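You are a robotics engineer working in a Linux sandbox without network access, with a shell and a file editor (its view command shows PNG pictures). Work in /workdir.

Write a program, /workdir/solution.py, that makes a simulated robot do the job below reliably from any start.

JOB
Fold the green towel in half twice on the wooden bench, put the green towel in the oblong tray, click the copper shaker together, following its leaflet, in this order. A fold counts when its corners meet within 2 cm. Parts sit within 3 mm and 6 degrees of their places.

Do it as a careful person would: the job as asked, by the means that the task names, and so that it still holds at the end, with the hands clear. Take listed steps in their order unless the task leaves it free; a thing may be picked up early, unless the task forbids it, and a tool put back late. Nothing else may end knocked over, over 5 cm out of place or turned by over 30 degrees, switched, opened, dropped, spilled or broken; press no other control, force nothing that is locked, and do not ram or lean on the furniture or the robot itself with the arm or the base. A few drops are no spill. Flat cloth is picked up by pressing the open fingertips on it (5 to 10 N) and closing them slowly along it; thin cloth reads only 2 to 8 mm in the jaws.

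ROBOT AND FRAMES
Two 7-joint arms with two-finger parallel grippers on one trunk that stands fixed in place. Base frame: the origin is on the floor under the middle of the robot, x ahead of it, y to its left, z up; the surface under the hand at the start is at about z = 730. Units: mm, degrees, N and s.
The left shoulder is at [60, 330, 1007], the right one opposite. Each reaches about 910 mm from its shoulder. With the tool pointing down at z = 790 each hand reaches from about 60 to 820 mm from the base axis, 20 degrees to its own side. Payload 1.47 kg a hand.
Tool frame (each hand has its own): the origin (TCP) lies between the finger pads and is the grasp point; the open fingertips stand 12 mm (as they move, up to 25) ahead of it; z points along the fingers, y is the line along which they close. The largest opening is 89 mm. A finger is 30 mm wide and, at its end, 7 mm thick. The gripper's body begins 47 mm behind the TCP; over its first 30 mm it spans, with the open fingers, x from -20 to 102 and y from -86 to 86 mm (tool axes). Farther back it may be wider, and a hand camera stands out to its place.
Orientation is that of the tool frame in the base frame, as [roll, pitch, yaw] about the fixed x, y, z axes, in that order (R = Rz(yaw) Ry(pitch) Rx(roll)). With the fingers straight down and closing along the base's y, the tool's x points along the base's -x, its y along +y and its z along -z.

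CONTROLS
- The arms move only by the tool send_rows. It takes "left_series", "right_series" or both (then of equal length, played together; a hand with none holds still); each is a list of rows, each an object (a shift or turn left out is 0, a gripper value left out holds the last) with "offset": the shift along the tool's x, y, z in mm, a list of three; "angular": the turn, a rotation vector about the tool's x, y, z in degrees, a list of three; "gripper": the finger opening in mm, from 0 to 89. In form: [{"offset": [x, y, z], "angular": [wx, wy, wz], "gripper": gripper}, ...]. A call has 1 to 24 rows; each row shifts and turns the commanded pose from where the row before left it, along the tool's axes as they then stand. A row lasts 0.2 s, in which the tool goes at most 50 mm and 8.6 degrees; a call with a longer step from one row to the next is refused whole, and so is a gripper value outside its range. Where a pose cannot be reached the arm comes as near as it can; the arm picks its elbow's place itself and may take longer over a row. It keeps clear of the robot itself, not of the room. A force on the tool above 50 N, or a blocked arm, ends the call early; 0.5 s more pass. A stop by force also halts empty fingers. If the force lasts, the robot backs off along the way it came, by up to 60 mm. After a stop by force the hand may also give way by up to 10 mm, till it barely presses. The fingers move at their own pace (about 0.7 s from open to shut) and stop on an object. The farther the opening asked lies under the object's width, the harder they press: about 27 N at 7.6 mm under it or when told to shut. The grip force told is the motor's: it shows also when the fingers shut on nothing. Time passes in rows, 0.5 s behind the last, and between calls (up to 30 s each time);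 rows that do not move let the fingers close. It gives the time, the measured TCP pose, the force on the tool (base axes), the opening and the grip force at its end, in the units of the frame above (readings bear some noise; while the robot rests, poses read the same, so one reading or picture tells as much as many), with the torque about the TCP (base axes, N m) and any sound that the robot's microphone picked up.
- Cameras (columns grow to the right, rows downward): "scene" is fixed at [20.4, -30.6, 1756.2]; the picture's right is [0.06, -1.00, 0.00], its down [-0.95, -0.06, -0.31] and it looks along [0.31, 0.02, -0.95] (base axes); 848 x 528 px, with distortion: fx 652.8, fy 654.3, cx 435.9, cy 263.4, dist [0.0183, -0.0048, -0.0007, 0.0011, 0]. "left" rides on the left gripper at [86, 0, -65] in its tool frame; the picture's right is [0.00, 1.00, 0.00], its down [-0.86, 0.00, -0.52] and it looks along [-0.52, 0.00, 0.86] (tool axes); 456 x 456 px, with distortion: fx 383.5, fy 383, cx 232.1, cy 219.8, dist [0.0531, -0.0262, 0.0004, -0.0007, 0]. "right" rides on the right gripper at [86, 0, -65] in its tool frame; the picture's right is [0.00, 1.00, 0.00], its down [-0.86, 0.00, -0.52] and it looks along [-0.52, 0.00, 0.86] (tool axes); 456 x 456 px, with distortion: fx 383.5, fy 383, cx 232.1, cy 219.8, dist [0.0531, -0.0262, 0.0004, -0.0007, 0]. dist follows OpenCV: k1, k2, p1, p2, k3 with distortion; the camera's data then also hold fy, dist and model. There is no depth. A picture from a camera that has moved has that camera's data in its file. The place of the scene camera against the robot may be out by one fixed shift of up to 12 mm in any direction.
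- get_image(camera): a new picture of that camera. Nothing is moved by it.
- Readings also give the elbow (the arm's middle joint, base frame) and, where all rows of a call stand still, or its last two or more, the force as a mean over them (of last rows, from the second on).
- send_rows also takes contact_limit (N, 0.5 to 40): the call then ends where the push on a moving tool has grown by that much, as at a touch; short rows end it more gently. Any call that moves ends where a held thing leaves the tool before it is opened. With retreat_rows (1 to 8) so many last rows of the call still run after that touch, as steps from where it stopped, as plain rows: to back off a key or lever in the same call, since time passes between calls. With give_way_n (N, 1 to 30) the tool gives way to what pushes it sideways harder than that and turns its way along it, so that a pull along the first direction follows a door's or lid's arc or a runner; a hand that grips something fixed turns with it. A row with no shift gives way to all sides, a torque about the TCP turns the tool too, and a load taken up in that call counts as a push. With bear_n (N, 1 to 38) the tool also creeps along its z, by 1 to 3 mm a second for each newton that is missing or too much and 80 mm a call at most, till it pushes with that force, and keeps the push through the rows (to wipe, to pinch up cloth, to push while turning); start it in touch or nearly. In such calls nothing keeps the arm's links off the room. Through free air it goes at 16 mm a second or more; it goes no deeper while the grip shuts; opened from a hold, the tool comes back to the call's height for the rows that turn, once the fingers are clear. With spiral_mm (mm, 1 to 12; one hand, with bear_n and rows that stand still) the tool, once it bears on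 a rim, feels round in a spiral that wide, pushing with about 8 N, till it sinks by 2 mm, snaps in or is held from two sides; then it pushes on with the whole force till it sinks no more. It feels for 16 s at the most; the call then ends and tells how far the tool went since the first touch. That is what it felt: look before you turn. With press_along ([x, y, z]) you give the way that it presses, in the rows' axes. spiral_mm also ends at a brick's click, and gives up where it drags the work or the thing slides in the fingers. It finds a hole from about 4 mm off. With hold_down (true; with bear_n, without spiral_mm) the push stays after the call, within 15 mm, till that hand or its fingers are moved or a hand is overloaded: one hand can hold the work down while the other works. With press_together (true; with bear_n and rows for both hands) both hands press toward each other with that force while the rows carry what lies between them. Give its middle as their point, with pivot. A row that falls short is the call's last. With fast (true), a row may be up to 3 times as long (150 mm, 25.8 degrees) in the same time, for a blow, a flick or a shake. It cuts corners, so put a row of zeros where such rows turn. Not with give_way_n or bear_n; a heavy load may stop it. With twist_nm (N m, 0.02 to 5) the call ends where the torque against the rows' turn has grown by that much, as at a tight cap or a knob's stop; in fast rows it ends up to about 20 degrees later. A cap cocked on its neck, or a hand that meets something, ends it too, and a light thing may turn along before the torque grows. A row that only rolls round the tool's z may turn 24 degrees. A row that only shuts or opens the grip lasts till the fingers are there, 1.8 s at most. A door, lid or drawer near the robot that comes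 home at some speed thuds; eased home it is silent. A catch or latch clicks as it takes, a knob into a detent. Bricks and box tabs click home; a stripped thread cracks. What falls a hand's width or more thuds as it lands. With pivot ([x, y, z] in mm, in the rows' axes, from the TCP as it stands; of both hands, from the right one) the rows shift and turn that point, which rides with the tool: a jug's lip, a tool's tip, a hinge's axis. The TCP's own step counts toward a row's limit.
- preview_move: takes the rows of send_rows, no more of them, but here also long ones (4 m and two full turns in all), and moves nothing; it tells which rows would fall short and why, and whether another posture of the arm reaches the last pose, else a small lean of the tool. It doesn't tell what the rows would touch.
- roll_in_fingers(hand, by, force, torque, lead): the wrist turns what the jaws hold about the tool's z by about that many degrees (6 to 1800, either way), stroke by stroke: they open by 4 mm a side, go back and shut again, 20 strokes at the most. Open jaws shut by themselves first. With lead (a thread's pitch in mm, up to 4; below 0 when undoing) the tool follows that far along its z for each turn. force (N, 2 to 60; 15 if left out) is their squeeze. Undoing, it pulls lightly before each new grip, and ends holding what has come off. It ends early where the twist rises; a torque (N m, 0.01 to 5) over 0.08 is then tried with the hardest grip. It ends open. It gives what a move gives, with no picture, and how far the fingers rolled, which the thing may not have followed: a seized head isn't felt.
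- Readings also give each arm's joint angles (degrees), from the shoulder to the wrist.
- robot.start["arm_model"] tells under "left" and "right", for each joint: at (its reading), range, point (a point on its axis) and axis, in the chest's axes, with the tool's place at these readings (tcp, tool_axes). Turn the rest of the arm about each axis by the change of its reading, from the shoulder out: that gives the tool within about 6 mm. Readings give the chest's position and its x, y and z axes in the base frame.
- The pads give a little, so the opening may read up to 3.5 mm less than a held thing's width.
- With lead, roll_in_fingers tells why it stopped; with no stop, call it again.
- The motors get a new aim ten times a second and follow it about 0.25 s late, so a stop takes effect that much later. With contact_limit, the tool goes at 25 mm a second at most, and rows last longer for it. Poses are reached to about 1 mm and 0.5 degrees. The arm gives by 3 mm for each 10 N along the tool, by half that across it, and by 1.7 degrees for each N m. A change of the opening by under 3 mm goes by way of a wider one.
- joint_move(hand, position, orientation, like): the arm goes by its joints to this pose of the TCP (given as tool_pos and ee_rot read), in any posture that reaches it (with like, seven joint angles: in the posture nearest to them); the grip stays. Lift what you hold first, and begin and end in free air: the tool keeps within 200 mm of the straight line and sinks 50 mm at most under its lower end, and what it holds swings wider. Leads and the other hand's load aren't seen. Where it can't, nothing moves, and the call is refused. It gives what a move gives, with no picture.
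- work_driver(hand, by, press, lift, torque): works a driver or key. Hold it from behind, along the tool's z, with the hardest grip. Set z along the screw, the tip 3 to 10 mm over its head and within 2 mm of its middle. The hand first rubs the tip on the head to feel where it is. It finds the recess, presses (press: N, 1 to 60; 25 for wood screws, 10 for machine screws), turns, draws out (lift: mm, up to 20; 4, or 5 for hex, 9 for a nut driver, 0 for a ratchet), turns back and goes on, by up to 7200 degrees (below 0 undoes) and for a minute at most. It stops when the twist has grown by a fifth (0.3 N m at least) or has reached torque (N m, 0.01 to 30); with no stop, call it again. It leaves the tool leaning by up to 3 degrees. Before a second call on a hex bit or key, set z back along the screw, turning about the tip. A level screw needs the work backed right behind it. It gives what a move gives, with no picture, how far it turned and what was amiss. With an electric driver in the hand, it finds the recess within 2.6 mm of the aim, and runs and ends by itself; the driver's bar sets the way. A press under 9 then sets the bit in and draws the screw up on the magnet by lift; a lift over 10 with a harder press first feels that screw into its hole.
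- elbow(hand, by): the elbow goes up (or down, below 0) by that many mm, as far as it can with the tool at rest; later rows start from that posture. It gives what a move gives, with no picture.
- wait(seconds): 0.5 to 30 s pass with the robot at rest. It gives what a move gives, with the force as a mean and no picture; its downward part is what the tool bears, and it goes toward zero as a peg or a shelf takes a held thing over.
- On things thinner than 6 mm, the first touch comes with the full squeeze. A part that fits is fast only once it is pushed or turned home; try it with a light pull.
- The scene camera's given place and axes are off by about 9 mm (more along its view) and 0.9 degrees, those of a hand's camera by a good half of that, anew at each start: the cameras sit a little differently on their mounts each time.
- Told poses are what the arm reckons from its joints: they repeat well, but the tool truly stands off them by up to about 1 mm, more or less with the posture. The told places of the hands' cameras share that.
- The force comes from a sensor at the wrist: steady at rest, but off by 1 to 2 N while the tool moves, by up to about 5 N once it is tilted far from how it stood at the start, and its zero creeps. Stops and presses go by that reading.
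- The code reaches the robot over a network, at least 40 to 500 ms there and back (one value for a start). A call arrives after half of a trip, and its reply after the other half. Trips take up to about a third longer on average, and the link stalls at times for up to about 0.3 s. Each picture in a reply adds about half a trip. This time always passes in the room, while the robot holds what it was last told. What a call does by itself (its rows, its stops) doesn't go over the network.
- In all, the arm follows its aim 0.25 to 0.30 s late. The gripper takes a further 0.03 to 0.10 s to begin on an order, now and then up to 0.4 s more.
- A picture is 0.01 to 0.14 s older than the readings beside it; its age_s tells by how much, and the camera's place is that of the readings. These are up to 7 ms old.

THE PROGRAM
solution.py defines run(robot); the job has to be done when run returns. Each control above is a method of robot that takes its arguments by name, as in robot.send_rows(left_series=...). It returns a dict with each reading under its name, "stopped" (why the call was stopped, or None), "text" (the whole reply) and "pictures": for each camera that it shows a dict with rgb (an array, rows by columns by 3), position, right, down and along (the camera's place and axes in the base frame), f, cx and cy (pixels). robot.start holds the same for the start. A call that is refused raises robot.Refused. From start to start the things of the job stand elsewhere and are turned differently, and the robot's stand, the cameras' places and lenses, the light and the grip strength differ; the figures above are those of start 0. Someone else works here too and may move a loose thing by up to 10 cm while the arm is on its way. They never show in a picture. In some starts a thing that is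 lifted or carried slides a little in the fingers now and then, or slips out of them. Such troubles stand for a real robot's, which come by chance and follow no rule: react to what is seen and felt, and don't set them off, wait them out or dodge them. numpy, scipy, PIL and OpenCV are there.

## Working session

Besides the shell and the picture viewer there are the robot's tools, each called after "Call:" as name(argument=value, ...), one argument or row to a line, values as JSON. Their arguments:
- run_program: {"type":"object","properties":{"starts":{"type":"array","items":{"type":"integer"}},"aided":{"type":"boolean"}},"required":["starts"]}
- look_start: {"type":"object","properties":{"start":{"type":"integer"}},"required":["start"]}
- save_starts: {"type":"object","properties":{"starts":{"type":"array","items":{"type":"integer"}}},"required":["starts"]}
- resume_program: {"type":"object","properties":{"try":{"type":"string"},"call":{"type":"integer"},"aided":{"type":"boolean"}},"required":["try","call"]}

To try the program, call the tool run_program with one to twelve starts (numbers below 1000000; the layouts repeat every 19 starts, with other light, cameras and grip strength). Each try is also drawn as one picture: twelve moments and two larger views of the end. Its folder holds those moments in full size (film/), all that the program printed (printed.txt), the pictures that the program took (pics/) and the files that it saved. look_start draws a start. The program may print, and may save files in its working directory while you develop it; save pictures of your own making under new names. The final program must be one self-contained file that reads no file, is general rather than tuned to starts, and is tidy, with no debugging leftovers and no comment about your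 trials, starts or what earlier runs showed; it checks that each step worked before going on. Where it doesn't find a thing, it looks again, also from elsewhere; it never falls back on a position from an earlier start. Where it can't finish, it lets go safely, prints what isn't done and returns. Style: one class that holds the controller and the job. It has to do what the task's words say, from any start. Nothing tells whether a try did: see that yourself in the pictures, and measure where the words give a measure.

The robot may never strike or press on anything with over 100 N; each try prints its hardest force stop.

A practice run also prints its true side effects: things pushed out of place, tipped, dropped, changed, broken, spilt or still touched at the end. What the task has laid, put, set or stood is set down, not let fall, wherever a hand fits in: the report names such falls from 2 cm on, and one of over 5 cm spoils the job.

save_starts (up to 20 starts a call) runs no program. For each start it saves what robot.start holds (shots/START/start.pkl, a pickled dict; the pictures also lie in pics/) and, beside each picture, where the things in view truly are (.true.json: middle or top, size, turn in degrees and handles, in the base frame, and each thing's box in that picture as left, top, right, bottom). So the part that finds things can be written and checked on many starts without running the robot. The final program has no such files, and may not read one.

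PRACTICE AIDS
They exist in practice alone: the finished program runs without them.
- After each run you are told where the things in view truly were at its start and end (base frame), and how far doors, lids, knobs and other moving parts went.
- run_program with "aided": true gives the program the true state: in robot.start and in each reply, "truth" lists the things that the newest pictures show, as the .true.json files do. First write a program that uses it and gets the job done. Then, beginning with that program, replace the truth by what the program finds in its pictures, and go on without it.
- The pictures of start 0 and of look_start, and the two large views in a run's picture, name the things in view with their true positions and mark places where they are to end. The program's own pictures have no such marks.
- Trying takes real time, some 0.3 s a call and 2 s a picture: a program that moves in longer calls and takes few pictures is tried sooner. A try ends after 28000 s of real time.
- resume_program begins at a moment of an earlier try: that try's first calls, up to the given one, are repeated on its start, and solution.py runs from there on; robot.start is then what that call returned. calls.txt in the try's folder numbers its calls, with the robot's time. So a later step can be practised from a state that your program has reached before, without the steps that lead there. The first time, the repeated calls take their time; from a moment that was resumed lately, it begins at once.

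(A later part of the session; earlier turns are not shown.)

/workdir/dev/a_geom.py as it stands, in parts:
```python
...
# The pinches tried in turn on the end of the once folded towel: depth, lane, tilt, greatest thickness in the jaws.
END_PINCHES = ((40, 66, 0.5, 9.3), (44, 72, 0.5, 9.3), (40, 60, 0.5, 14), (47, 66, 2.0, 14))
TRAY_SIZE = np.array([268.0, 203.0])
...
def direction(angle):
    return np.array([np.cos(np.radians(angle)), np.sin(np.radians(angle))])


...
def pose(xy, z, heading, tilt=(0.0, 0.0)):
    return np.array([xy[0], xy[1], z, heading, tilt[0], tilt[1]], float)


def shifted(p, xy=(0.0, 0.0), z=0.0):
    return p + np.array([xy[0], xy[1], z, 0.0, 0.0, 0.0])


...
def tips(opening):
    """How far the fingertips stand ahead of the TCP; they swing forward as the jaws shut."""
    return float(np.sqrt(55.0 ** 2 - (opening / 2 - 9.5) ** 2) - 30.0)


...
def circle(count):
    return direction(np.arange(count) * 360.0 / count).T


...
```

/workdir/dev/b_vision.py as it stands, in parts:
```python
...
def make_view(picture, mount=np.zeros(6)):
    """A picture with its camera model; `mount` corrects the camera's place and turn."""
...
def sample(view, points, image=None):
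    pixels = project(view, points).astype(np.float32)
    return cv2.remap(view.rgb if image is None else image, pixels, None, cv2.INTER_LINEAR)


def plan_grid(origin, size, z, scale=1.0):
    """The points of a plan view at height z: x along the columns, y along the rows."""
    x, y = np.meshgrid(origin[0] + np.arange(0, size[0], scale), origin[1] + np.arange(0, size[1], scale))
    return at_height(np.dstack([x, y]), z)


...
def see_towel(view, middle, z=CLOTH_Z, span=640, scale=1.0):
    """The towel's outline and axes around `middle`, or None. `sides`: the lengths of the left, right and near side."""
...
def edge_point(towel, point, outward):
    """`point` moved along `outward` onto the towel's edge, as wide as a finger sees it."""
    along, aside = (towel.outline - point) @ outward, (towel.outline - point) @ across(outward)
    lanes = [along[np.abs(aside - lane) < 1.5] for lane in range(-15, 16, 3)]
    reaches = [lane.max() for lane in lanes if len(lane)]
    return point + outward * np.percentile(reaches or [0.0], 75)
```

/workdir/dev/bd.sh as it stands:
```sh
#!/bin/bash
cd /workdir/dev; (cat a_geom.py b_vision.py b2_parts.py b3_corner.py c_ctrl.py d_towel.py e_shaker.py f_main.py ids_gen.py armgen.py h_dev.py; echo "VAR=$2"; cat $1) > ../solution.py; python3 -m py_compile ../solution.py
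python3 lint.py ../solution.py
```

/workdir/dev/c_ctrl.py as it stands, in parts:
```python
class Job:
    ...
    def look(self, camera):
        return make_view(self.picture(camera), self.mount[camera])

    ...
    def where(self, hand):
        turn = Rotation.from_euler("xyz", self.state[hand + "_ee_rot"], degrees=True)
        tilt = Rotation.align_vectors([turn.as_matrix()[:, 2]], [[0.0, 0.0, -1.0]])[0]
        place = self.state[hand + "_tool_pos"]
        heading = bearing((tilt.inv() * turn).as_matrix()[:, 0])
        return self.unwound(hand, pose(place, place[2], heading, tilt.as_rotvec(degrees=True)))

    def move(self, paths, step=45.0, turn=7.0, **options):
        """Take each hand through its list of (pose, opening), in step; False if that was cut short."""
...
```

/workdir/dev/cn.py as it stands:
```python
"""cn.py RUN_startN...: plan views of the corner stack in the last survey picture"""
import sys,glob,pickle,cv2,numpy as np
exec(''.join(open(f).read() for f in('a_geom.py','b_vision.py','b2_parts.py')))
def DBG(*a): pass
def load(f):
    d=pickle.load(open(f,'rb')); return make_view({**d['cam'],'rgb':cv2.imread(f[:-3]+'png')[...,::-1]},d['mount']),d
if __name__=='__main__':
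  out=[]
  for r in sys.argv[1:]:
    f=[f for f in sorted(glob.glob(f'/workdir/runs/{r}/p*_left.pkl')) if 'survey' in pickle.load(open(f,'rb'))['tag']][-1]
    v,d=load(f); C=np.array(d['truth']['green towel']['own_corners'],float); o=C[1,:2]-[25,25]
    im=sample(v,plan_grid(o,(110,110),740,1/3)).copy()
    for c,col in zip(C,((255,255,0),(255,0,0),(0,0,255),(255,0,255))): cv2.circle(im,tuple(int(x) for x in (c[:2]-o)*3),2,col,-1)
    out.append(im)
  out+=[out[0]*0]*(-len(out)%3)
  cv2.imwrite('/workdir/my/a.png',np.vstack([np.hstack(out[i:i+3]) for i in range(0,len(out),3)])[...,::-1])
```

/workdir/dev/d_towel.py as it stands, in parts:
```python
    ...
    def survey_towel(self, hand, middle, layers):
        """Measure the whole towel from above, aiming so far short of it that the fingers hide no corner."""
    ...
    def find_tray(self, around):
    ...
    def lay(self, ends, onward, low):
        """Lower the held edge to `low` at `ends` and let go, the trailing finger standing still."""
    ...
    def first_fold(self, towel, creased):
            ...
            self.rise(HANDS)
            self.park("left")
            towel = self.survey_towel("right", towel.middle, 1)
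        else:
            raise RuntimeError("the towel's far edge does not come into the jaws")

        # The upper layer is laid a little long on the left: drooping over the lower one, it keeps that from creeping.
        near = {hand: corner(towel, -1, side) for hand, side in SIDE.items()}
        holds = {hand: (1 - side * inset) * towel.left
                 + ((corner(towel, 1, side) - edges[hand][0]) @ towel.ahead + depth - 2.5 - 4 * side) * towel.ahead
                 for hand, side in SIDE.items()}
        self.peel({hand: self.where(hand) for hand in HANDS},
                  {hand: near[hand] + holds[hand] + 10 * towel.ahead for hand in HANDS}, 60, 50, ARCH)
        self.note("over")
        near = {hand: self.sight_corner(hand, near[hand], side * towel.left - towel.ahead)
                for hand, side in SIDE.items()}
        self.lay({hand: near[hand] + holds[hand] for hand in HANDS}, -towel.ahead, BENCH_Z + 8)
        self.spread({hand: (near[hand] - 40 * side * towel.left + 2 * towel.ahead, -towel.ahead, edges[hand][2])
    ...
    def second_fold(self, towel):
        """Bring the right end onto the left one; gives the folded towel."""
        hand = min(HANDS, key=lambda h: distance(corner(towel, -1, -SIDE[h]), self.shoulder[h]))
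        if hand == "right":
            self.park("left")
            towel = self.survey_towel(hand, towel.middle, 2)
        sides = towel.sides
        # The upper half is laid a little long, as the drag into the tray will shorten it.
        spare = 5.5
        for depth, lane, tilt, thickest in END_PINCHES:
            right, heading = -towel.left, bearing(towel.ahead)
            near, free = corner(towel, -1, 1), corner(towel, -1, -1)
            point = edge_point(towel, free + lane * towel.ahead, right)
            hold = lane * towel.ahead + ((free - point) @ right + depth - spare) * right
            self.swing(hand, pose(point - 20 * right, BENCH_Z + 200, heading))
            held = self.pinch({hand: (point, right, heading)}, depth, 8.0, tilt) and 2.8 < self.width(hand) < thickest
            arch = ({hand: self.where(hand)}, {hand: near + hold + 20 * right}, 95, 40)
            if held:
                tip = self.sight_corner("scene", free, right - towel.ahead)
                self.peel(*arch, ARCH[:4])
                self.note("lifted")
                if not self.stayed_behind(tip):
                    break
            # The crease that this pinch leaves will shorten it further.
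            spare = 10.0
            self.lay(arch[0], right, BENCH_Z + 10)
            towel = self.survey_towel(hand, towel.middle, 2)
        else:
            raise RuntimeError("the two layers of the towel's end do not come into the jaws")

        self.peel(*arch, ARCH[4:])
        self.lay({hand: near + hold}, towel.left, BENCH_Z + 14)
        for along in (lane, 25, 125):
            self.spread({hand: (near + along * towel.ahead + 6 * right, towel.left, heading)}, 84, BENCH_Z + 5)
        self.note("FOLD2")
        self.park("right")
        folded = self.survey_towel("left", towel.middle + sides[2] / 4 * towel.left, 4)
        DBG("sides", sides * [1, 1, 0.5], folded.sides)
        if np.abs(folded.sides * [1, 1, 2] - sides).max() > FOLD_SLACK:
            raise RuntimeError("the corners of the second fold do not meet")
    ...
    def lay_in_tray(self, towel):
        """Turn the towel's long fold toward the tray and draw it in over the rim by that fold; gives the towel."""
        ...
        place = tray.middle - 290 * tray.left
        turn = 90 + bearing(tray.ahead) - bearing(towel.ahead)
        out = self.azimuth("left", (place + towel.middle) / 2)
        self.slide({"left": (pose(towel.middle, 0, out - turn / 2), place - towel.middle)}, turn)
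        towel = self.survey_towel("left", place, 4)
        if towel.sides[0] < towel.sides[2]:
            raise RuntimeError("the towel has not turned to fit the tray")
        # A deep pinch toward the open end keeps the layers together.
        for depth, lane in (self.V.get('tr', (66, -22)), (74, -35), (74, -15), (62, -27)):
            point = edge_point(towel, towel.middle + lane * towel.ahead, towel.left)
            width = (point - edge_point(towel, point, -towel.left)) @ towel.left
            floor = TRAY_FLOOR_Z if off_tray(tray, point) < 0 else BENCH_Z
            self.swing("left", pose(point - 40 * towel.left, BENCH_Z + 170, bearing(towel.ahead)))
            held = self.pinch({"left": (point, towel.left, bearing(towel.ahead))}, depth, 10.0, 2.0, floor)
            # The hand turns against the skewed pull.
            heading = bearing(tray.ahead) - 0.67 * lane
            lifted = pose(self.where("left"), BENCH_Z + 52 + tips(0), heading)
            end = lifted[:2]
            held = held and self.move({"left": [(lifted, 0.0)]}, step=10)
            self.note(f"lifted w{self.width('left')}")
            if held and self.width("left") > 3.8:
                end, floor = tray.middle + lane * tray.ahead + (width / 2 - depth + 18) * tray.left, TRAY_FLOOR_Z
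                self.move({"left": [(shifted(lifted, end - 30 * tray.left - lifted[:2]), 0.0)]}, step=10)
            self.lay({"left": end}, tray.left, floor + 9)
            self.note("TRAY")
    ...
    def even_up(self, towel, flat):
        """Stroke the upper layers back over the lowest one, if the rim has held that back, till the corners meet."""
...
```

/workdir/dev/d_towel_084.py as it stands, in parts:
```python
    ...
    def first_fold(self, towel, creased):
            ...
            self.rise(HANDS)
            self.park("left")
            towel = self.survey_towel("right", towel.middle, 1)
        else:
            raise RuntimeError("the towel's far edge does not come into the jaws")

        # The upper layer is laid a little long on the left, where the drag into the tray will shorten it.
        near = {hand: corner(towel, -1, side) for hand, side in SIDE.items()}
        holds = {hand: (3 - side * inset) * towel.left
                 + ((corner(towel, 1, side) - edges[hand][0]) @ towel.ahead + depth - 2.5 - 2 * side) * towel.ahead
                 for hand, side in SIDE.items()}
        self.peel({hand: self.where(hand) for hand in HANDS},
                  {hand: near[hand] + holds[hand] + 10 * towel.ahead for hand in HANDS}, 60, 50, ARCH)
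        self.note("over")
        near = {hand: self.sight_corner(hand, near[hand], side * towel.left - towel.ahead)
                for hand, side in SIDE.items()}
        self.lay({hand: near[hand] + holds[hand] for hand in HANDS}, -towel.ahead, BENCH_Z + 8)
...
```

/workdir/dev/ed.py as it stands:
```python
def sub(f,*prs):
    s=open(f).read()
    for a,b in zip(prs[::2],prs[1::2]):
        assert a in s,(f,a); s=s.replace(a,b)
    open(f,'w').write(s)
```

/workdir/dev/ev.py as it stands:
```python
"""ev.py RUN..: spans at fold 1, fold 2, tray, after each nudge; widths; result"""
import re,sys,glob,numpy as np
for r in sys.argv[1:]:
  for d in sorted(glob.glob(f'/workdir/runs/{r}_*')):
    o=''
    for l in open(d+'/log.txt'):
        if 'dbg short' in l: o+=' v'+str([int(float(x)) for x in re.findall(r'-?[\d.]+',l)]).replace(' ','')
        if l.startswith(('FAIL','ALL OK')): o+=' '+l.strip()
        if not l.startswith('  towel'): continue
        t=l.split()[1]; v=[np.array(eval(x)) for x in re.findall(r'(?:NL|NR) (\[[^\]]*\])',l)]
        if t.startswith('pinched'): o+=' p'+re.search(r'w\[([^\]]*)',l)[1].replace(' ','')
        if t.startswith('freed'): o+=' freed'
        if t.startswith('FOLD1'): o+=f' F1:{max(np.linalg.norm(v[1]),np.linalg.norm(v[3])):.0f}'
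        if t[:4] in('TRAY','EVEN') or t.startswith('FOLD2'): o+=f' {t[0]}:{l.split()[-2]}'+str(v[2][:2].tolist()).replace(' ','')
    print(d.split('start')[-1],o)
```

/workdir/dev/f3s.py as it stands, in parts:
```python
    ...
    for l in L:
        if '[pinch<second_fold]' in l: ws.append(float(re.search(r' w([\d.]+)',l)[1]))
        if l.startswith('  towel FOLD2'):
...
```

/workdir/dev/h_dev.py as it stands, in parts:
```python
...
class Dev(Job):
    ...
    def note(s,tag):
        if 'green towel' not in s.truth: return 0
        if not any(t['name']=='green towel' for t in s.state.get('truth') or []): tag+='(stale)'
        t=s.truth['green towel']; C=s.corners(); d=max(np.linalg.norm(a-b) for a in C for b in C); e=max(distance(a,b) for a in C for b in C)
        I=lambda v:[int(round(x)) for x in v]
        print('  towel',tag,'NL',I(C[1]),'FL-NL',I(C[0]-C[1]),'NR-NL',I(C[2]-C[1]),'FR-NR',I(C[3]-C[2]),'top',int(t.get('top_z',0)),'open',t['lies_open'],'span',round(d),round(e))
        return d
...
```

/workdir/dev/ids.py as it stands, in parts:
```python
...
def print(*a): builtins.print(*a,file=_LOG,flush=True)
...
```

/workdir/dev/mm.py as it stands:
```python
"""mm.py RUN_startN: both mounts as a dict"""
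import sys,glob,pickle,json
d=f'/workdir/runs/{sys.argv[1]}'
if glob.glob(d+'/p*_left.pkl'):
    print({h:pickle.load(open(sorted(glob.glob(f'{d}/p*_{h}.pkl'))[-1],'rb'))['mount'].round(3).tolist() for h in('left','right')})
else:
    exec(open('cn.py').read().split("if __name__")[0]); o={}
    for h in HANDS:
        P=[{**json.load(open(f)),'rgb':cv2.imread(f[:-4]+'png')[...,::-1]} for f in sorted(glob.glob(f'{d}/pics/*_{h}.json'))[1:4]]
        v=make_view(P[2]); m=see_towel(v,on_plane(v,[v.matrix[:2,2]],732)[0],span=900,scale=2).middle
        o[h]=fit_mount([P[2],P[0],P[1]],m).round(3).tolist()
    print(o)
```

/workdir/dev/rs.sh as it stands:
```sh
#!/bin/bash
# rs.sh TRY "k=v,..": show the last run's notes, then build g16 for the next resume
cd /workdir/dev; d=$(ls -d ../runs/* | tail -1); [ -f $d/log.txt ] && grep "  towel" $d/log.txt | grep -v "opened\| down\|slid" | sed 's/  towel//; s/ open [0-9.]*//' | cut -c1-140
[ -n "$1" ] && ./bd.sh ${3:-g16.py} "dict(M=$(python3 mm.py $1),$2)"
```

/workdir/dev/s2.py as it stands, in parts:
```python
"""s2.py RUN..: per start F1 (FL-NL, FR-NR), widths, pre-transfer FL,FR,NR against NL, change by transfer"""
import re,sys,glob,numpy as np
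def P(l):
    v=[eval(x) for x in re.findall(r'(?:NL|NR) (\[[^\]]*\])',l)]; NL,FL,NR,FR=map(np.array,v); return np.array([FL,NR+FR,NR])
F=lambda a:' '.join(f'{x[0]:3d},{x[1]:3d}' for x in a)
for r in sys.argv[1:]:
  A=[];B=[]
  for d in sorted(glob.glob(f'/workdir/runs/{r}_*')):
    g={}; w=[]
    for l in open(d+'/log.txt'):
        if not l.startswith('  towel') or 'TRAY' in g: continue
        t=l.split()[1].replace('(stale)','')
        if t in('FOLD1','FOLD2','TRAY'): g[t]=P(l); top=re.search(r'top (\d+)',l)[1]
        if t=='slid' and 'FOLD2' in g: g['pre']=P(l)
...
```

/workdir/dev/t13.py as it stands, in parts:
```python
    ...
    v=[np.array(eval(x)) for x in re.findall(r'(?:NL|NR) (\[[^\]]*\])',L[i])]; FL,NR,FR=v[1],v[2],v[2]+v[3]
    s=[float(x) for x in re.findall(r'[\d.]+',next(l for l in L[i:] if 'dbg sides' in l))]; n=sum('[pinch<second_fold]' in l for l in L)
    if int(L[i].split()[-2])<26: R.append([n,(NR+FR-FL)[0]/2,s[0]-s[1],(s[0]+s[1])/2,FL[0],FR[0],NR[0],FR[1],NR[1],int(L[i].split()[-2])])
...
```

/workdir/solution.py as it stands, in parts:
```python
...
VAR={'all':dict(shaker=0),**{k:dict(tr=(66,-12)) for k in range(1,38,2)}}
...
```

```bash
cd /workdir/dev; cat > f1a.py <<'E'
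import re,sys,glob,pickle,numpy as np
def C(l):
    NL,FL,NR,FR=[np.array(eval(x),float) for x in re.findall(r'(?:NL|NR) (\[[^\]]*\])',l)]; return np.array([NL+FL,NL,NL+NR,NL+NR+FR])[:,:2]
def H(l): return {h:np.array(eval(p))[:2] for h,p in re.findall(r' ([lr]) (\[[^\]]*\])',l)}
R=[]
for r in sys.argv[1:]:
  for d in sorted(glob.glob(f'/workdir/runs/{r}_*')):
    g={}; t=open(d+'/log.txt').read()
    if 'freed' in t: continue
    for l in t.split('\n'):
        if 'PIC' in l and 'survey' in l: pic=l.split()[2]
        if '[pinch<first' in l: g['hp']=H(l)
        if '[touch<pinch] B' in l: g['ht']=H(l)
        if '[lay<first' in l and 'hd' not in g and 'over' in g: g['hd']=H(l)
        if l.startswith('  towel'): g[l.split()[1].replace('(stale)','')]=C(l)
        if 'FOLD1' in g: break
    F=np.array(pickle.load(open(f'{d}/{pic}.pkl','rb'))['truth']['green towel']['own_corners'])[:,:2]; A=F[0]+F[3]-F[1]-F[2]; A/=np.linalg.norm(A)
    row=[]
    for h,f,n in(('l',0,1),('r',3,2)):
        row+=[(F[f]-g['hp'][h])@A,(g['pinched'][n]-F[n])@A,(g['over'][n]-g['pinched'][n])@A,(g['hd'][h]-g['over'][n])@A,(g['down'][n]-g['over'][n])@A,(g['FOLD1'][n]-g['down'][n])@A,(g['hd'][h]-g['FOLD1'][f])@A,(g['FOLD1'][f]-g['FOLD1'][n])@A]
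    R.append(row); print(r,d[-2:],' '.join(f'{x:3.0f}'+(' |' if i==7 else '') for i,x in enumerate(row)))
np.set_printoptions(precision=1,suppress=True,linewidth=150); print('depth, near moved: pinch, peel; hold; near moved: down, after; flap; err'); print(np.mean(R,0)); print(np.std(R,0))
E
python3 f1a.py 084 086 087
```

```text
084 40  33   7  -9  30   5  -3  36  -8 |  34   6 -12  38   6   1  37  -6
084 42  32   6 -13  33   2   2  30  -1 |  35   5 -13  38   3   1  37  -3
084 50  33   7 -15  29   0   1  31  -3 |  35   5 -13  39   0   1  45  -7
084 51  33   6 -17  31   4  -1  34  -6 |  35   6 -18  38   1   1  35   1
084 52  29   6 -11  32   5   0  32  -5 |  34   5 -11  38   5   1  37  -5
084 53  32   6 -16  32   2 -12  46  -4 |  35   3 -12  38   3  -1  41  -5
084 54  31   8 -16  31   0   2  29  -0 |  34   5 -15  40   5   1  36  -2
084 55  35   5 -18  31   3   1  32  -5 |  34   4 -14  38   4   0  36  -2
084 56  34   6 -17  31   0   2  31  -2 |  36   4 -16  40   1   1  35   4
084 57  32   7 -10  28   3  -2  36  -9 |  34   5 -11  37  -9  -1  58 -11
084 58  32   7 -15  30   0  -0  32  -2 |  36   6 -14  39   0   8  37  -7
084 66  32   7 -17  33   3  -1  33  -2 |  37   4 -10  38 -12   0  57  -6
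086 26  34   6 -17  32   3   1  35  -7 |  34   4 -16  39   0   2  36   1
086 27  32   5 -12  31   6  -1  32  -6 |  35   5 -10  39 -13   2  58  -8
086 28  34   5 -16  32   4  -2  35  -5 |  37   4 -17  38   2  -0  36  -0
086 30  32   6 -12  29   1   2  28  -2 |  36   4 -11  40 -10   3  57 -10
086 31  40   5 -23  31   1  -1  35  -4 |  34   5 -16  40   4  -1  35   2
086 32  34   7 -19  31   0  -1  33  -1 |  35   6 -17  42   0  -0  47  -5
086 33  35   5 -15  31   5  -1  35  -8 |  36   6 -14  38   5  -1  36  -2
086 34  31   8 -15  29  -1   0  30  -0 |  35   5 -15  39   4   1  38  -4
086 35  35   7 -14  28   0   0  29  -1 |  39   5  -9  36  -9   1  55 -11
086 36  31   7 -16  31   1  -1  33  -2 |  35   5 -13  37   6   0  37  -6
086 37  34   6 -19  31   1  -1  34  -3 |  36   5 -18  36   1  -0  37  -1
087 19  34   7 -15  27   0  -1  37  -9 |  35   6 -14  40   7  -0  37  -4
087 20  35   4 -15  28   0  -3  38  -7 |  34   7 -16  42   4  -3  39   1
087 21  32   6 -15  31   2   1  34  -6 |  35   6 -14  41   0   2  44  -5
087 22  35   6 -17  28   3  -2  35  -8 |  36   4 -16  40   5  -0  35  -0
087 23  35   6 -15  28   0   2  32  -6 |  35   6 -13  40   0   2  45  -7
087 24  36   5 -16  30   5  -1  35  -9 |  37   4 -16  42   3   0  35   4
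087 25  32   5  -5  28   4   4  33 -13 |  38   5  -5  42  -5   2  57 -12
087 26  35   6 -19  31   2   0  37  -8 |  33   6 -16  41   0  -3  36   8
087 30  32   6 -12  27   2  -1  33  -7 |  35   5 -14  41   7   1  35  -2
087 34  35   5 -17  29   5  -2  36 -10 |  34   5 -16  40   0   1  35   4
087 35  34   7 -13  27   1   1  29  -4 |  39   4 -11  39  -9   0  58  -9
087 37  33   7 -19  30   4  -2  36  -9 |  34   6 -16  39   4  -1  35   1
depth, near moved: pinch, peel; hold; near moved: down, after; flap; err
[ 33.3   6.1 -15.1  30.1   2.2  -0.6  33.6  -5.2  35.2   5.  -13.8  39.1   0.4   0.6  41.5  -3.3]
[1.9 0.9 3.3 1.7 1.9 2.5 3.3 3.2 1.4 0.9 2.8 1.5 5.5 1.8 8.4 4.8]
```

```bash
cd /workdir/dev; grep -n "" ../runs/087_start25/calls.txt | sed -n '43,47p' | cut -c1-120; cat > g18.py <<'E'
def run(robot):
    s=Dev(robot); V=s.V=VAR; A=direction(-1.2)
    def shot(t): s.look('right'); s.look('left'); s.look('scene'); s.note(t)
    shot('over')
    ends={'left':np.array([272.7,202]),'right':np.array([278.9,-107.9])}
    down={h:pose(e,738+tips(0),s.where(h)[3]) for h,e in ends.items()}
    s.move({h:[((p+s.where(h))/2,0.0)] for h,p in down.items()},step=8); shot('half')
    s.move({h:[(p,0.0)] for h,p in down.items()},step=8); shot('low')
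    s.move({h:[(shifted(p,-A*o/2),o) for o in(11,22)] for h,p in down.items()},step=15); shot('o22')
    s.move({h:[(shifted(p,-A*o/2),o) for o in(33,44)] for h,p in down.items()},step=15); shot('o44')
E
./rs.sh 087_start25 "" g18.py >/dev/null
```

```text
43:43 100.5 s get_image
44:44 101.0 s get_image
45:45 103.4 s send_rows
46:46 106.2 s send_rows
47:47 108.3 s send_rows
```

Call:
resume_program(
  try="087_start25",
  call=44,
  aided=true,
)

```text
start 25: the program ran to its end; ended at 114 s after 19 calls; force stops 0; side effects: sk towel is still touched; picture: runs/088_start25/film.png
truly, at the start (base frame, mm): green towel middle [421.0, 38.0, 731.0], its own corners [[579.0, 252.0, 731.0], [279.0, 256.0, 731.0], [270.0, -167.0, 731.0], [569.0, -170.0, 732.0]], 100% lying open; wooden bench top [499.0, -251.0, 730.0], turned 90.0 degrees; tray top [390.0, 373.0, 734.0], turned -92.0 degrees; shaker boot middle [387.0, -353.0, 739.0], turned 180.0 degrees; shaker tin middle [287.0, -370.0, 774.0], turned 55.0 degrees; strainer middle [227.0, -257.0, 737.0], turned 58.0 degrees; shaker dome middle [480.0, -324.0, 751.0], turned -130.0 degrees; shaker cap middle [328.0, -254.0, 739.0], turned 73.0 degrees; blue box inner wall middle [378.0, -451.0, 731.0], turned to 0.0 degrees (shut 90.0, open 0.0); blue box wall top middle [378.0, -478.0, 731.0], turned to -0.0 degrees (shut 90.0, open 0.0); blue box front wall middle [378.0, -505.0, 731.0], turned to -0.0 degrees (shut 90.0, open 0.0); blue box left front ear middle [494.0, -504.0, 731.0], turned to -0.0 degrees (shut 90.0, open 0.0); brandy middle [562.0, -430.0, 739.0], turned -90.0 degrees; blue box middle [378.0, -616.0, 731.0], turned -180.0 degrees; curacao middle [562.0, -535.0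, 739.0], turned -90.0 degrees; blue box left side middle [494.0, -616.0, 731.0], turned to 0.0 degrees (shut 90.0, open 0.0)
truly, at the end (base frame, mm): green towel middle [306.0, 40.0, 733.0], its own corners [[241.0, 255.0, 745.0], [251.0, 253.0, 731.0], [233.0, -164.0, 731.0], [222.0, -155.0, 743.0]], 50% lying open; wooden bench top [499.0, -251.0, 730.0], turned 90.0 degrees; tray top [390.0, 373.0, 734.0], turned -92.0 degrees; shaker boot middle [387.0, -353.0, 739.0], turned 180.0 degrees; strainer middle [227.0, -257.0, 737.0], turned 58.0 degrees; shaker dome middle [480.0, -324.0, 751.0], turned -130.0 degrees; oblong tray middle [390.0, 373.0, 740.0], turned -92.0 degrees; blue box inner wall middle [378.0, -451.0, 731.0], turned to 0.0 degrees (shut 90.0, open 0.0); blue box wall top middle [378.0, -478.0, 731.0], turned to -0.0 degrees (shut 90.0, open 0.0); ring handle middle [355.0, 580.0, 760.0], turned 90.0 degrees; blue box right front ear middle [263.0, -504.0, 731.0], turned to -0.0 degrees (shut 90.0, open 0.0); blue box front wall middle [378.0, -505.0, 731.0], turned to -0.0 degrees (shut 90.0, open 0.0); shaker leaflet middle [678.0, -150.0, 863.0], turned -91.0 degrees; green shot cup middle [440.0, 580.0, 758.0], turned 90.0 degrees; brandy middle [562.0, -430.0, 739.0], turned -90.0 degrees
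truly, parts that move: blue box inner wall turns from 90 (shut) to 0 (open) degrees: 0 at the start, 0 to 0 on the way, 0 at the end; blue box wall top turns from 90 (shut) to 0 (open) degrees: -0 at the start, -0 to -0 on the way, -0 at the end; blue box front wall turns from 90 (shut) to 0 (open) degrees: -0 at the start, -0 to -0 on the way, -0 at the end; blue box left front ear turns from 90 (shut) to 0 (open) degrees: -0 at the start, -0 to -0 on the way, -0 at the end; blue box left side turns from 90 (shut) to 0 (open) degrees: 0 at the start, 0 to 0 on the way, 0 at the end; blue box right front ear turns from 90 (shut) to 0 (open) degrees: -0 at the start, -0 to -0 on the way, -0 at the end
```

```bash
cd /workdir/dev; ./rs.sh; cat > sq.py <<'E'
"""sq.py RUN x0 y0 x1 y1: rows of right, left, cropped scene pictures"""
import sys,glob,cv2,numpy as np
r=sys.argv[1]; b=[int(x) for x in sys.argv[2:6]] or [0,0,848,528]; S=260
rows=[[cv2.resize(cv2.imread(f)[b[1]:b[3],b[0]:b[2]] if c=='scene' else cv2.imread(f),(S,S),interpolation=cv2.INTER_AREA) for f in sorted(glob.glob(f'/workdir/runs/{r}_*/p0*_{c}.png'))] for c in('right','left','scene')]
n=max(map(len,rows)); cv2.imwrite('/workdir/my/a.png',np.vstack([np.hstack(x+[x[0]*0]*(n-len(x))) for x in rows if x]))
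E
python3 sq.py 088 200 150 560 510
```

```text
 over NL [245, 257, 731] FL-NL [59, -5, 48] NR-NL [-8, -423, 0] FR-NR [68, 17, 52] top 790 span 426 423
 half NL [245, 257, 731] FL-NL [52, -4, 28] NR-NL [-8, -423, 0] FR-NR [60, 11, 32] top 770 span 424 423
 low NL [250, 253, 731] FL-NL [40, 0, 2] NR-NL [-17, -417, 0] FR-NR [45, 4, 13] top 754 span 421 421
 o22 NL [251, 253, 731] FL-NL [6, 0, 28] NR-NL [-18, -417, 0] FR-NR [59, 16, 3] top 759 span 419 418
 o44 NL [251, 253, 731] FL-NL [-10, 2, 14] NR-NL [-18, -417, 0] FR-NR [-11, 9, 12] top 748 span 419 419
```

View /workdir/my/a.png

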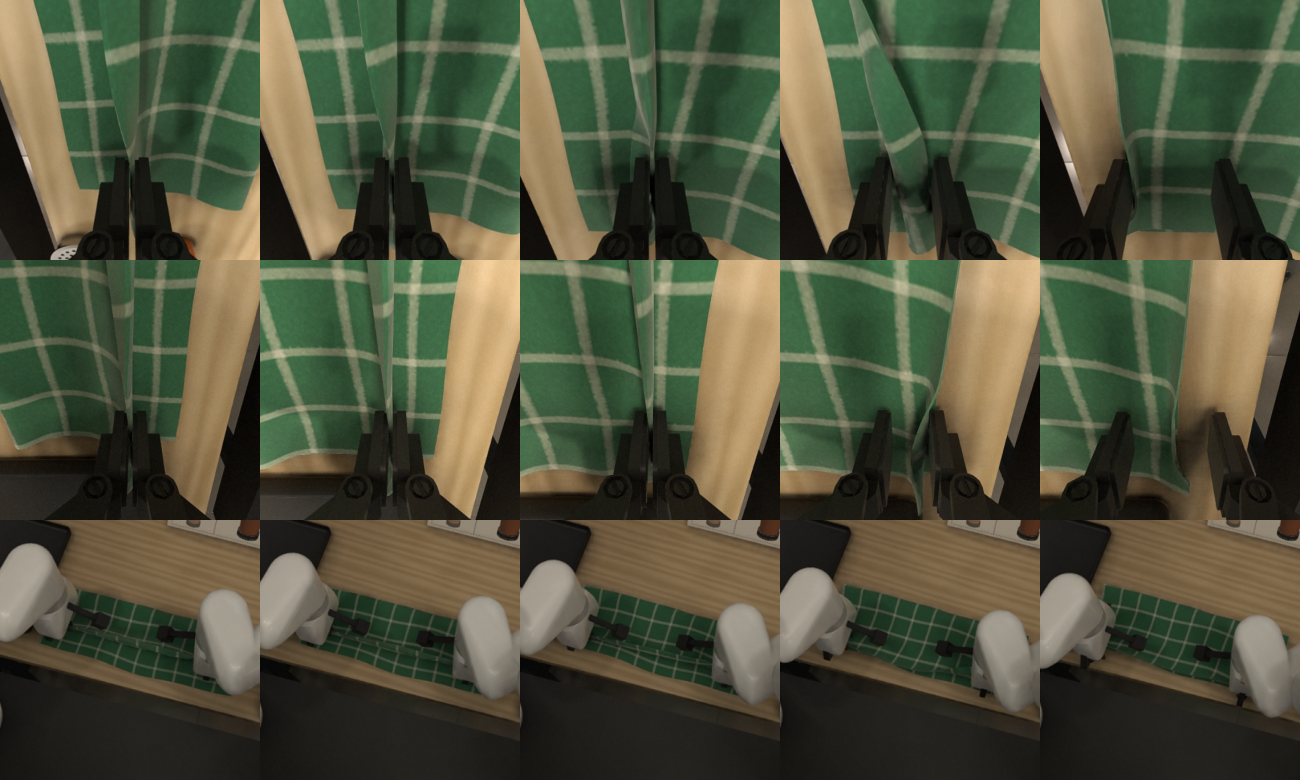

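```bash
cd /workdir/dev; cat > pv.py <<'E'
"""pv.py x0 y0 w h k RUN_startN:pic...: plan views of one window with true corners"""
import sys
exec(open('cn.py').read().split("if __name__")[0])
x0,y0,w,h,k=map(float,sys.argv[1:6]); out=[]; o=np.array([x0,y0])
for a in sys.argv[6:]:
    r,n=a.split(':'); f=glob.glob(f'/workdir/runs/{r}*/p{int(n):03d}_*.pkl')[0]
    v,d=load(f); C=np.array(d['truth']['green towel']['own_corners'],float)
    im=sample(v,plan_grid(o,(w,h),734,1/k)).copy()
    for c,col in zip(C,((255,255,0),(0,255,255),(0,0,255),(255,0,255))): cv2.circle(im,tuple(int(x) for x in (c[:2]-o)*k),2,col,-1)
    out.append(im)
cv2.imwrite('/workdir/my/a.png',np.hstack(out)[...,::-1])
E
grep PIC ../runs/087_start25/log.txt | sed -n '12,17p'; python3 pv.py 200 -200 220 480 1.4 088:1 088:7 088:13 087_start25:16
```

```text
#26 PIC p012_right view_from_above<survey_towel
#36 PIC p013_right view_from_above<survey_towel
#43 PIC p014_left sight_corner<first_fold
#44 PIC p015_right sight_corner<first_fold
#55 PIC p016_left view_from_above<survey_towel
#60 PIC p017_scene sight_corner<second_fold
```

View /workdir/my/a.png

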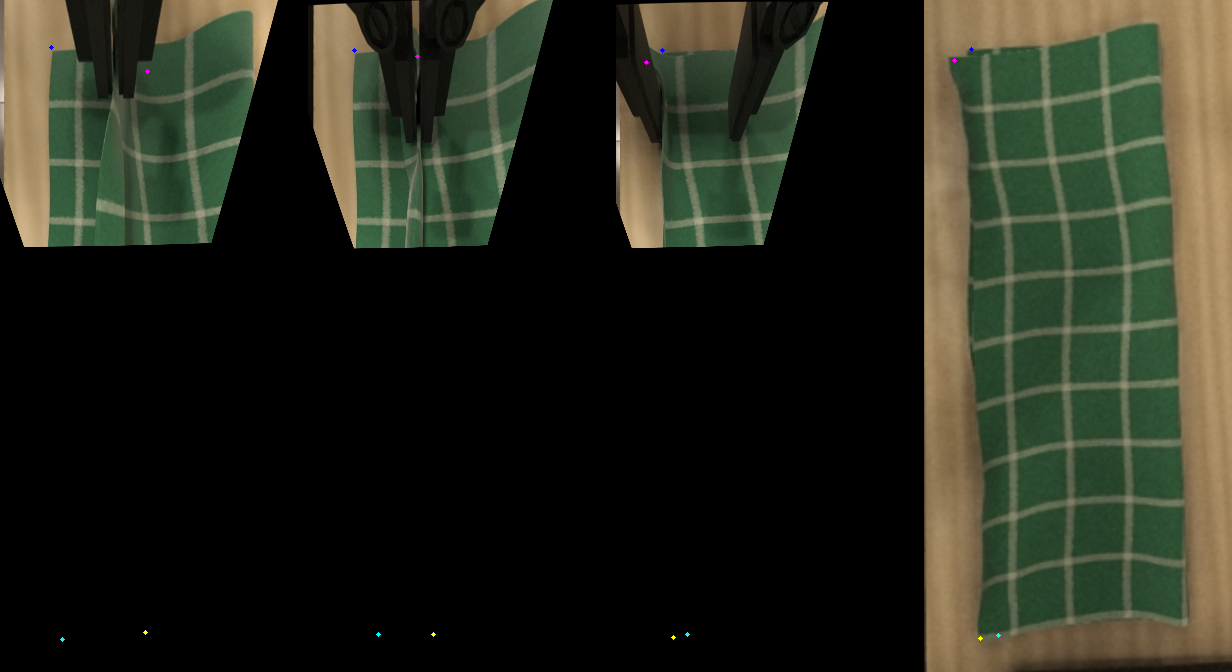

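```bash
cd /workdir/dev; cat > f2a.py <<'E'
exec(open('f1a.py').read().split('R=[]')[0])
R=[]
for r in sys.argv[1:]:
  for d in sorted(glob.glob(f'/workdir/runs/{r}_*')):
    g={}; t=open(d+'/log.txt').read(); w=[]
    if 'freed' in t or 'FOLD2' not in t: continue
    for l in t[t.index('  towel FOLD1'):].split('\n'):
        if '[pinch<second' in l: g['hp']=list(H(l).values())[0]; w.append(re.search(r' w([\d.]+)',l)[1]); g.pop('hd',0); hand=list(H(l))[0]
        if '[lay<second' in l and 'hd' not in g: g['hd']=list(H(l).values())[0]
        if l.startswith('  towel'): g[l.split()[1].replace('(stale)','')]=C(l)
        if 'FOLD2' in g and 'dbg sides' in l: v=[float(x) for x in re.findall(r'[\d.]+',l)]; break
    F=g['pinched']; F1=g['FOLD1']; L=F1[1]-F1[2]; L/=np.linalg.norm(L); A=np.array([L[1],-L[0]]); E=g['FOLD2']
    if np.linalg.norm(E[2]-E[1])>50: continue
    row=[(F1[3]-F1[2])@A,(F1[3]-F1[2])@L,421-(F[1]-g['hp'])@L,(F[1]-g['hd'])@L,(E[1]-F[1])@L,(E[2]-g['hd'])@L,(E[3]-g['hd'])@L,(E[2]-E[1])@L,(E[3]-E[1])@L,v[5]-v[2],
         (g['hp']-F[1])@A,(g['hd']-F[1])@A,(E[1]-F[1])@A,(E[2]-E[1])@A,(E[3]-E[1])@A]
    R.append(row); print(r,d[-2:],hand,' '.join(f'{x:3.0f}'+(' |' if i in(1,6,9) else '') for i,x in enumerate(row)),*w)
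np.set_printoptions(precision=1,suppress=True,linewidth=150); print('F1 x y | depth hold NLmoved flapNR flapFR | NR FR excess | lane laneDown NLmoved NR FR'); print(np.mean(R,0)); print(np.std(R,0)); np.save('f2a.npy',R)
E
python3 f2a.py 069 084 086 087
```

```text
069 38 l  -5   8 |  34  29   0  27  32 |  -2   3   3 |  60  58   4  -1  -6 6.5
069 39 l  -3   7 |  40  27   4  24  28 |  -7  -3  -5 |  66  58   3 -10 -11 6.4
069 41 r   3   4 |  41  35  -2  28  33 |  -5  -0  -1 |  70  60   4  -6  -7 6.8
069 43 l  -2   5 |  39  30  -2  29  33 |   1   5   1 |  65  56   3  -9 -11 7.3
069 44 l  -4   9 |  41  29   5  31  33 |  -3  -1  -5 |  71  63   3  -9 -13 6.9
069 45 l  -5   4 |  38  27   3  29  35 |  -1   5   4 |  62  54   3  -6  -9 5.1
069 46 r   3   4 |  43  33   1  33  39 |  -1   5   5 |  69  62   4  -5  -3 6.1
069 47 l  -9  15 |  41  21  -3  21  24 |   3   6  -5 |  68  65   1  -3  -7 8.2
069 49 l  -2   4 |  41  26   3  29  37 |  -0   8   4 |  66  55   3  -9 -11 6.4
084 42 l  -3   8 |  39  30   0  28  32 |  -2   2  -1 |  69  65   2   0  -3 9.1
084 50 r  -7   9 |  41  23   0  30  36 |   7  13   7 |  60  62   6   7   1 8.1
084 51 r   1   3 |  44  24   3  26  33 |  -0   7   4 |  71  58   8 -12 -11 6.7
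084 52 l  -5   8 |  42  28   3  30  34 |  -1   3   4 |  65  62   4   1  -4 7.9
084 53 l  -5   6 |  38  25  -2  26  31 |   3   8   6 |  62  59   3  -3  -6 7.1
084 54 l  -2   9 |  38  26   1  27  31 |   0   4  -0 |  69  65   3   0  -2 7.9
084 55 r  -2   5 |  42  27   1  32  34 |   4   5  -2 |  70  58   4  -4 -11 6.4
084 56 l   4   6 |  40  30   0  27  32 |  -3   2  -1 |  67  64   5  -1   2 6.9
084 57 l -12   9 |  48  28  12  33  42 |  -7   1   5 |  59  60   6  -1 -11 9.3 7.2
084 58 l  -7   8 |  41  19   5  29  33 |   5   9   4 |  61  61   5   3  -5 6.8
084 66 l  -7   9 |  40  22  -1  27  33 |   5  12   5 |  64  63   3   3  -5 7.6
086 26 l   1   2 |  39  34   7  32  43 |  -9   2   4 |  71  60   8 -11 -13 4.8
086 27 r  -8   8 |  44  26   5  32  37 |   1   6   6 |  61  57   3  -2  -9 6.5
086 28 l  -0   7 |  39  30   0  33  32 |   3   2   0 |  68  58   2  -2  -9 6.7
086 30 l -11  12 |  38  23   2  28  33 |   2   8   6 |  56  60   4   6  -6 8.5
086 31 r   2   2 |  41  35  -0  25  32 | -11  -4  -4 |  71  57   6 -14 -12 6.7
086 32 l  -5  10 |  41  23   3  28  32 |   2   6   5 |  62  62   5   2  -4 6.8
086 33 l  -2   5 |  39  26   2  25  30 |  -3   2   1 |  67  57   4 -11 -14 7.2
086 34 l  -4  11 |  41  29   0  27  29 |  -2  -0  -4 |  70  62   3  -7 -10 6.4
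086 35 l -11  12 |  51  23   0  33  43 |  10  20  13 |  63  68   4   6  -4 10.1 3.9
086 36 r  -6   7 |  42  26  -2  28  32 |   4   8   5 |  62  63   3   4  -2 8.8
086 37 l  -1   6 |  42  28   2  35  34 |   5   4  -3 |  68  59   4  -1 -10 5.3
087 19 l  -4   6 |  45  29   4  28  40 |  -5   7   8 |  70  63   4 -11 -11 9.7 7.6
087 20 l   1   4 |  38  28   2  32  36 |   2   6   4 |  69  62   5  -1  -4 4.8
087 21 l  -5   8 |  42  20   4  29  34 |   5  10   4 |  62  61   5   2  -2 6.8
087 22 r  -0   4 |  41  24  -2  24  32 |   2  10   7 |  69  59   6  -9  -8 6.4
087 23 l  -7   9 |  40  20   2  29  34 |   7  12   5 |  59  60   3   3  -2 8.4
087 24 l   4   2 |  40  28   3  27  36 |  -4   5   6 |  68  59   3 -10  -6 6.4
087 25 l -12   7 |  40  23   2  30  36 |   4  11   3 |  52  54   5   4  -6 7.6
087 26 l   8   1 |  38  34  16  40  53 | -10   3   7 |  71  61  -2 -10  -1 3.6
087 30 l  -2   5 |  38  24   0  26  35 |   2  11   6 |  66  59   2  -7  -7 5.9
087 34 l   4   2 |  39  30   6  30  42 |  -6   6   7 |  67  58   5  -9  -6 3.6
087 35 l -10  12 |  51  19   8  36  46 |   9  19  11 |  66  66   4   3  -3 10.9 5.9
087 37 l   1   3 |  51  35   0  30  44 |  -4   9   8 |  77  65   5 -10  -7 3.1 3.6
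F1 x y | depth hold NLmoved flapNR flapFR | NR FR excess | lane laneDown NLmoved NR FR
[-3.2  6.6 41.1 26.9  2.3 29.2 35.1 -0.   5.9  3.1 65.8 60.4  3.9 -3.5 -6.8]
[4.7 3.1 3.5 4.3 3.7 3.5 5.2 4.9 4.9 4.2 4.8 3.2 1.7 5.7 4. ]
```

```bash
cd /workdir/dev; python3 - <<'E'
from ed import sub
sub('d_towel.py',
"(1 - side * inset) * towel.left","(3 - side * inset) * towel.left",
"depth - 2.5 - 4 * side)","depth - 3 - 2.5 * side)",
"        # The upper half is laid a little long, as the drag into the tray will shorten it.\n        spare = 5.5\n","",
"            hold = lane * towel.ahead + ((free - point) @ right + depth - spare) * right\n",
"""            # The cloth in the jaws unrolls short, and the drag into the tray will draw it toward the first fold.
            end = edge_point(towel, near + 22 * towel.ahead, towel.left) + (lane - 26) * towel.ahead
            end += (depth - 11.5) * right
""",
"{hand: near + hold + 20 * right}","{hand: end + 20 * right}",
"self.lay({hand: near + hold}, towel.left","self.lay({hand: end}, towel.left",
"            # The crease that this pinch leaves will shorten it further.\n            spare = 10.0\n","",
"self.V.get('tr', (66, -22))","self.V.get('tr', (68, -29))","BENCH_Z + 52 + tips(0)","BENCH_Z + 54 + tips(0)")
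sub('a_geom.py',"((40, 66, 0.5, 9.3), (44, 72, 0.5, 9.3),","((43, 66, 0.5, 9.3), (43, 72, 0.5, 9.3),")
E
cat > g19.py <<'E'
def run(robot):
    s=Dev(robot); V=s.V=VAR; s.mount.update({h:np.array(m) for h,m in V['M'].items()}); s.look('left')
    import base64; d=pickle.loads(base64.b64decode(V['flat'])); d['cam']['rgb']=cv2.imdecode(d['png'],1)[...,::-1]
    flat=see_towel(make_view(d['cam'],s.mount['right']),d['mid'])
    try:
        s.find_tray(d['mid']+np.array([0,330.]))
        t=s.survey_towel('left',d['mid']-np.array([75,0.]),2); s.note('FOLD1')
        s.even_up(s.lay_in_tray(s.second_fold(t)),flat); print('ALL OK')
    except RuntimeError as e: print('FAIL',e)
E
cat > r2.sh <<'E'
#!/bin/bash
# r2.sh TRY "k=v": summary of last run, then build g19 (resume before fold 2) and print the call
cd /workdir/dev; r=$(ls ../runs | tail -1 | cut -c1-3); python3 ev.py $r; python3 s2.py $r 2>/dev/null | head -1 | cut -c1-110
[ -z "$1" ] && exit
python3 - $1 <<'P'
import sys,pickle,cv2,base64,numpy as np
d='/workdir/runs/'+sys.argv[1]; t=open(d+'/log.txt').read()
pic=[l.split()[2] for l in t[:t.index('[pinch<first')].split('\n') if 'PIC' in l and 'survey' in l][-1]; k=pickle.load(open(f'{d}/{pic}.pkl','rb'))
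open('flat.b64','w').write("VAR['flat']='"+base64.b64encode(pickle.dumps(dict(cam=k['cam'],mid=np.array(k['truth']['green towel']['centre'][:2]),png=cv2.imencode('.jpg',cv2.imread(f'{d}/{pic}.png'),[1,97])[1]))).decode()+"'\n")
P
./bd.sh "flat.b64 g19.py" "dict(M=$(python3 mm.py $1),$2)"
E
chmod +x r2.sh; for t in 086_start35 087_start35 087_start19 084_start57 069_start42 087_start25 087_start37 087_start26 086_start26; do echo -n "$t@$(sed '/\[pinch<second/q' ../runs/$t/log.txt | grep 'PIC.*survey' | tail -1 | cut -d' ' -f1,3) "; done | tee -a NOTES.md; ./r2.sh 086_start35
```

```text
086_start35@#60 p017_left 087_start35@#59 p017_left 087_start19@#46 p015_left 084_start57@#47 p015_left 069_start42@#67 p017_left 087_start25@#55 p016_left 087_start37@#49 p016_left 087_start26@#59 p017_left 086_start26@#58 p017_left 25 
```

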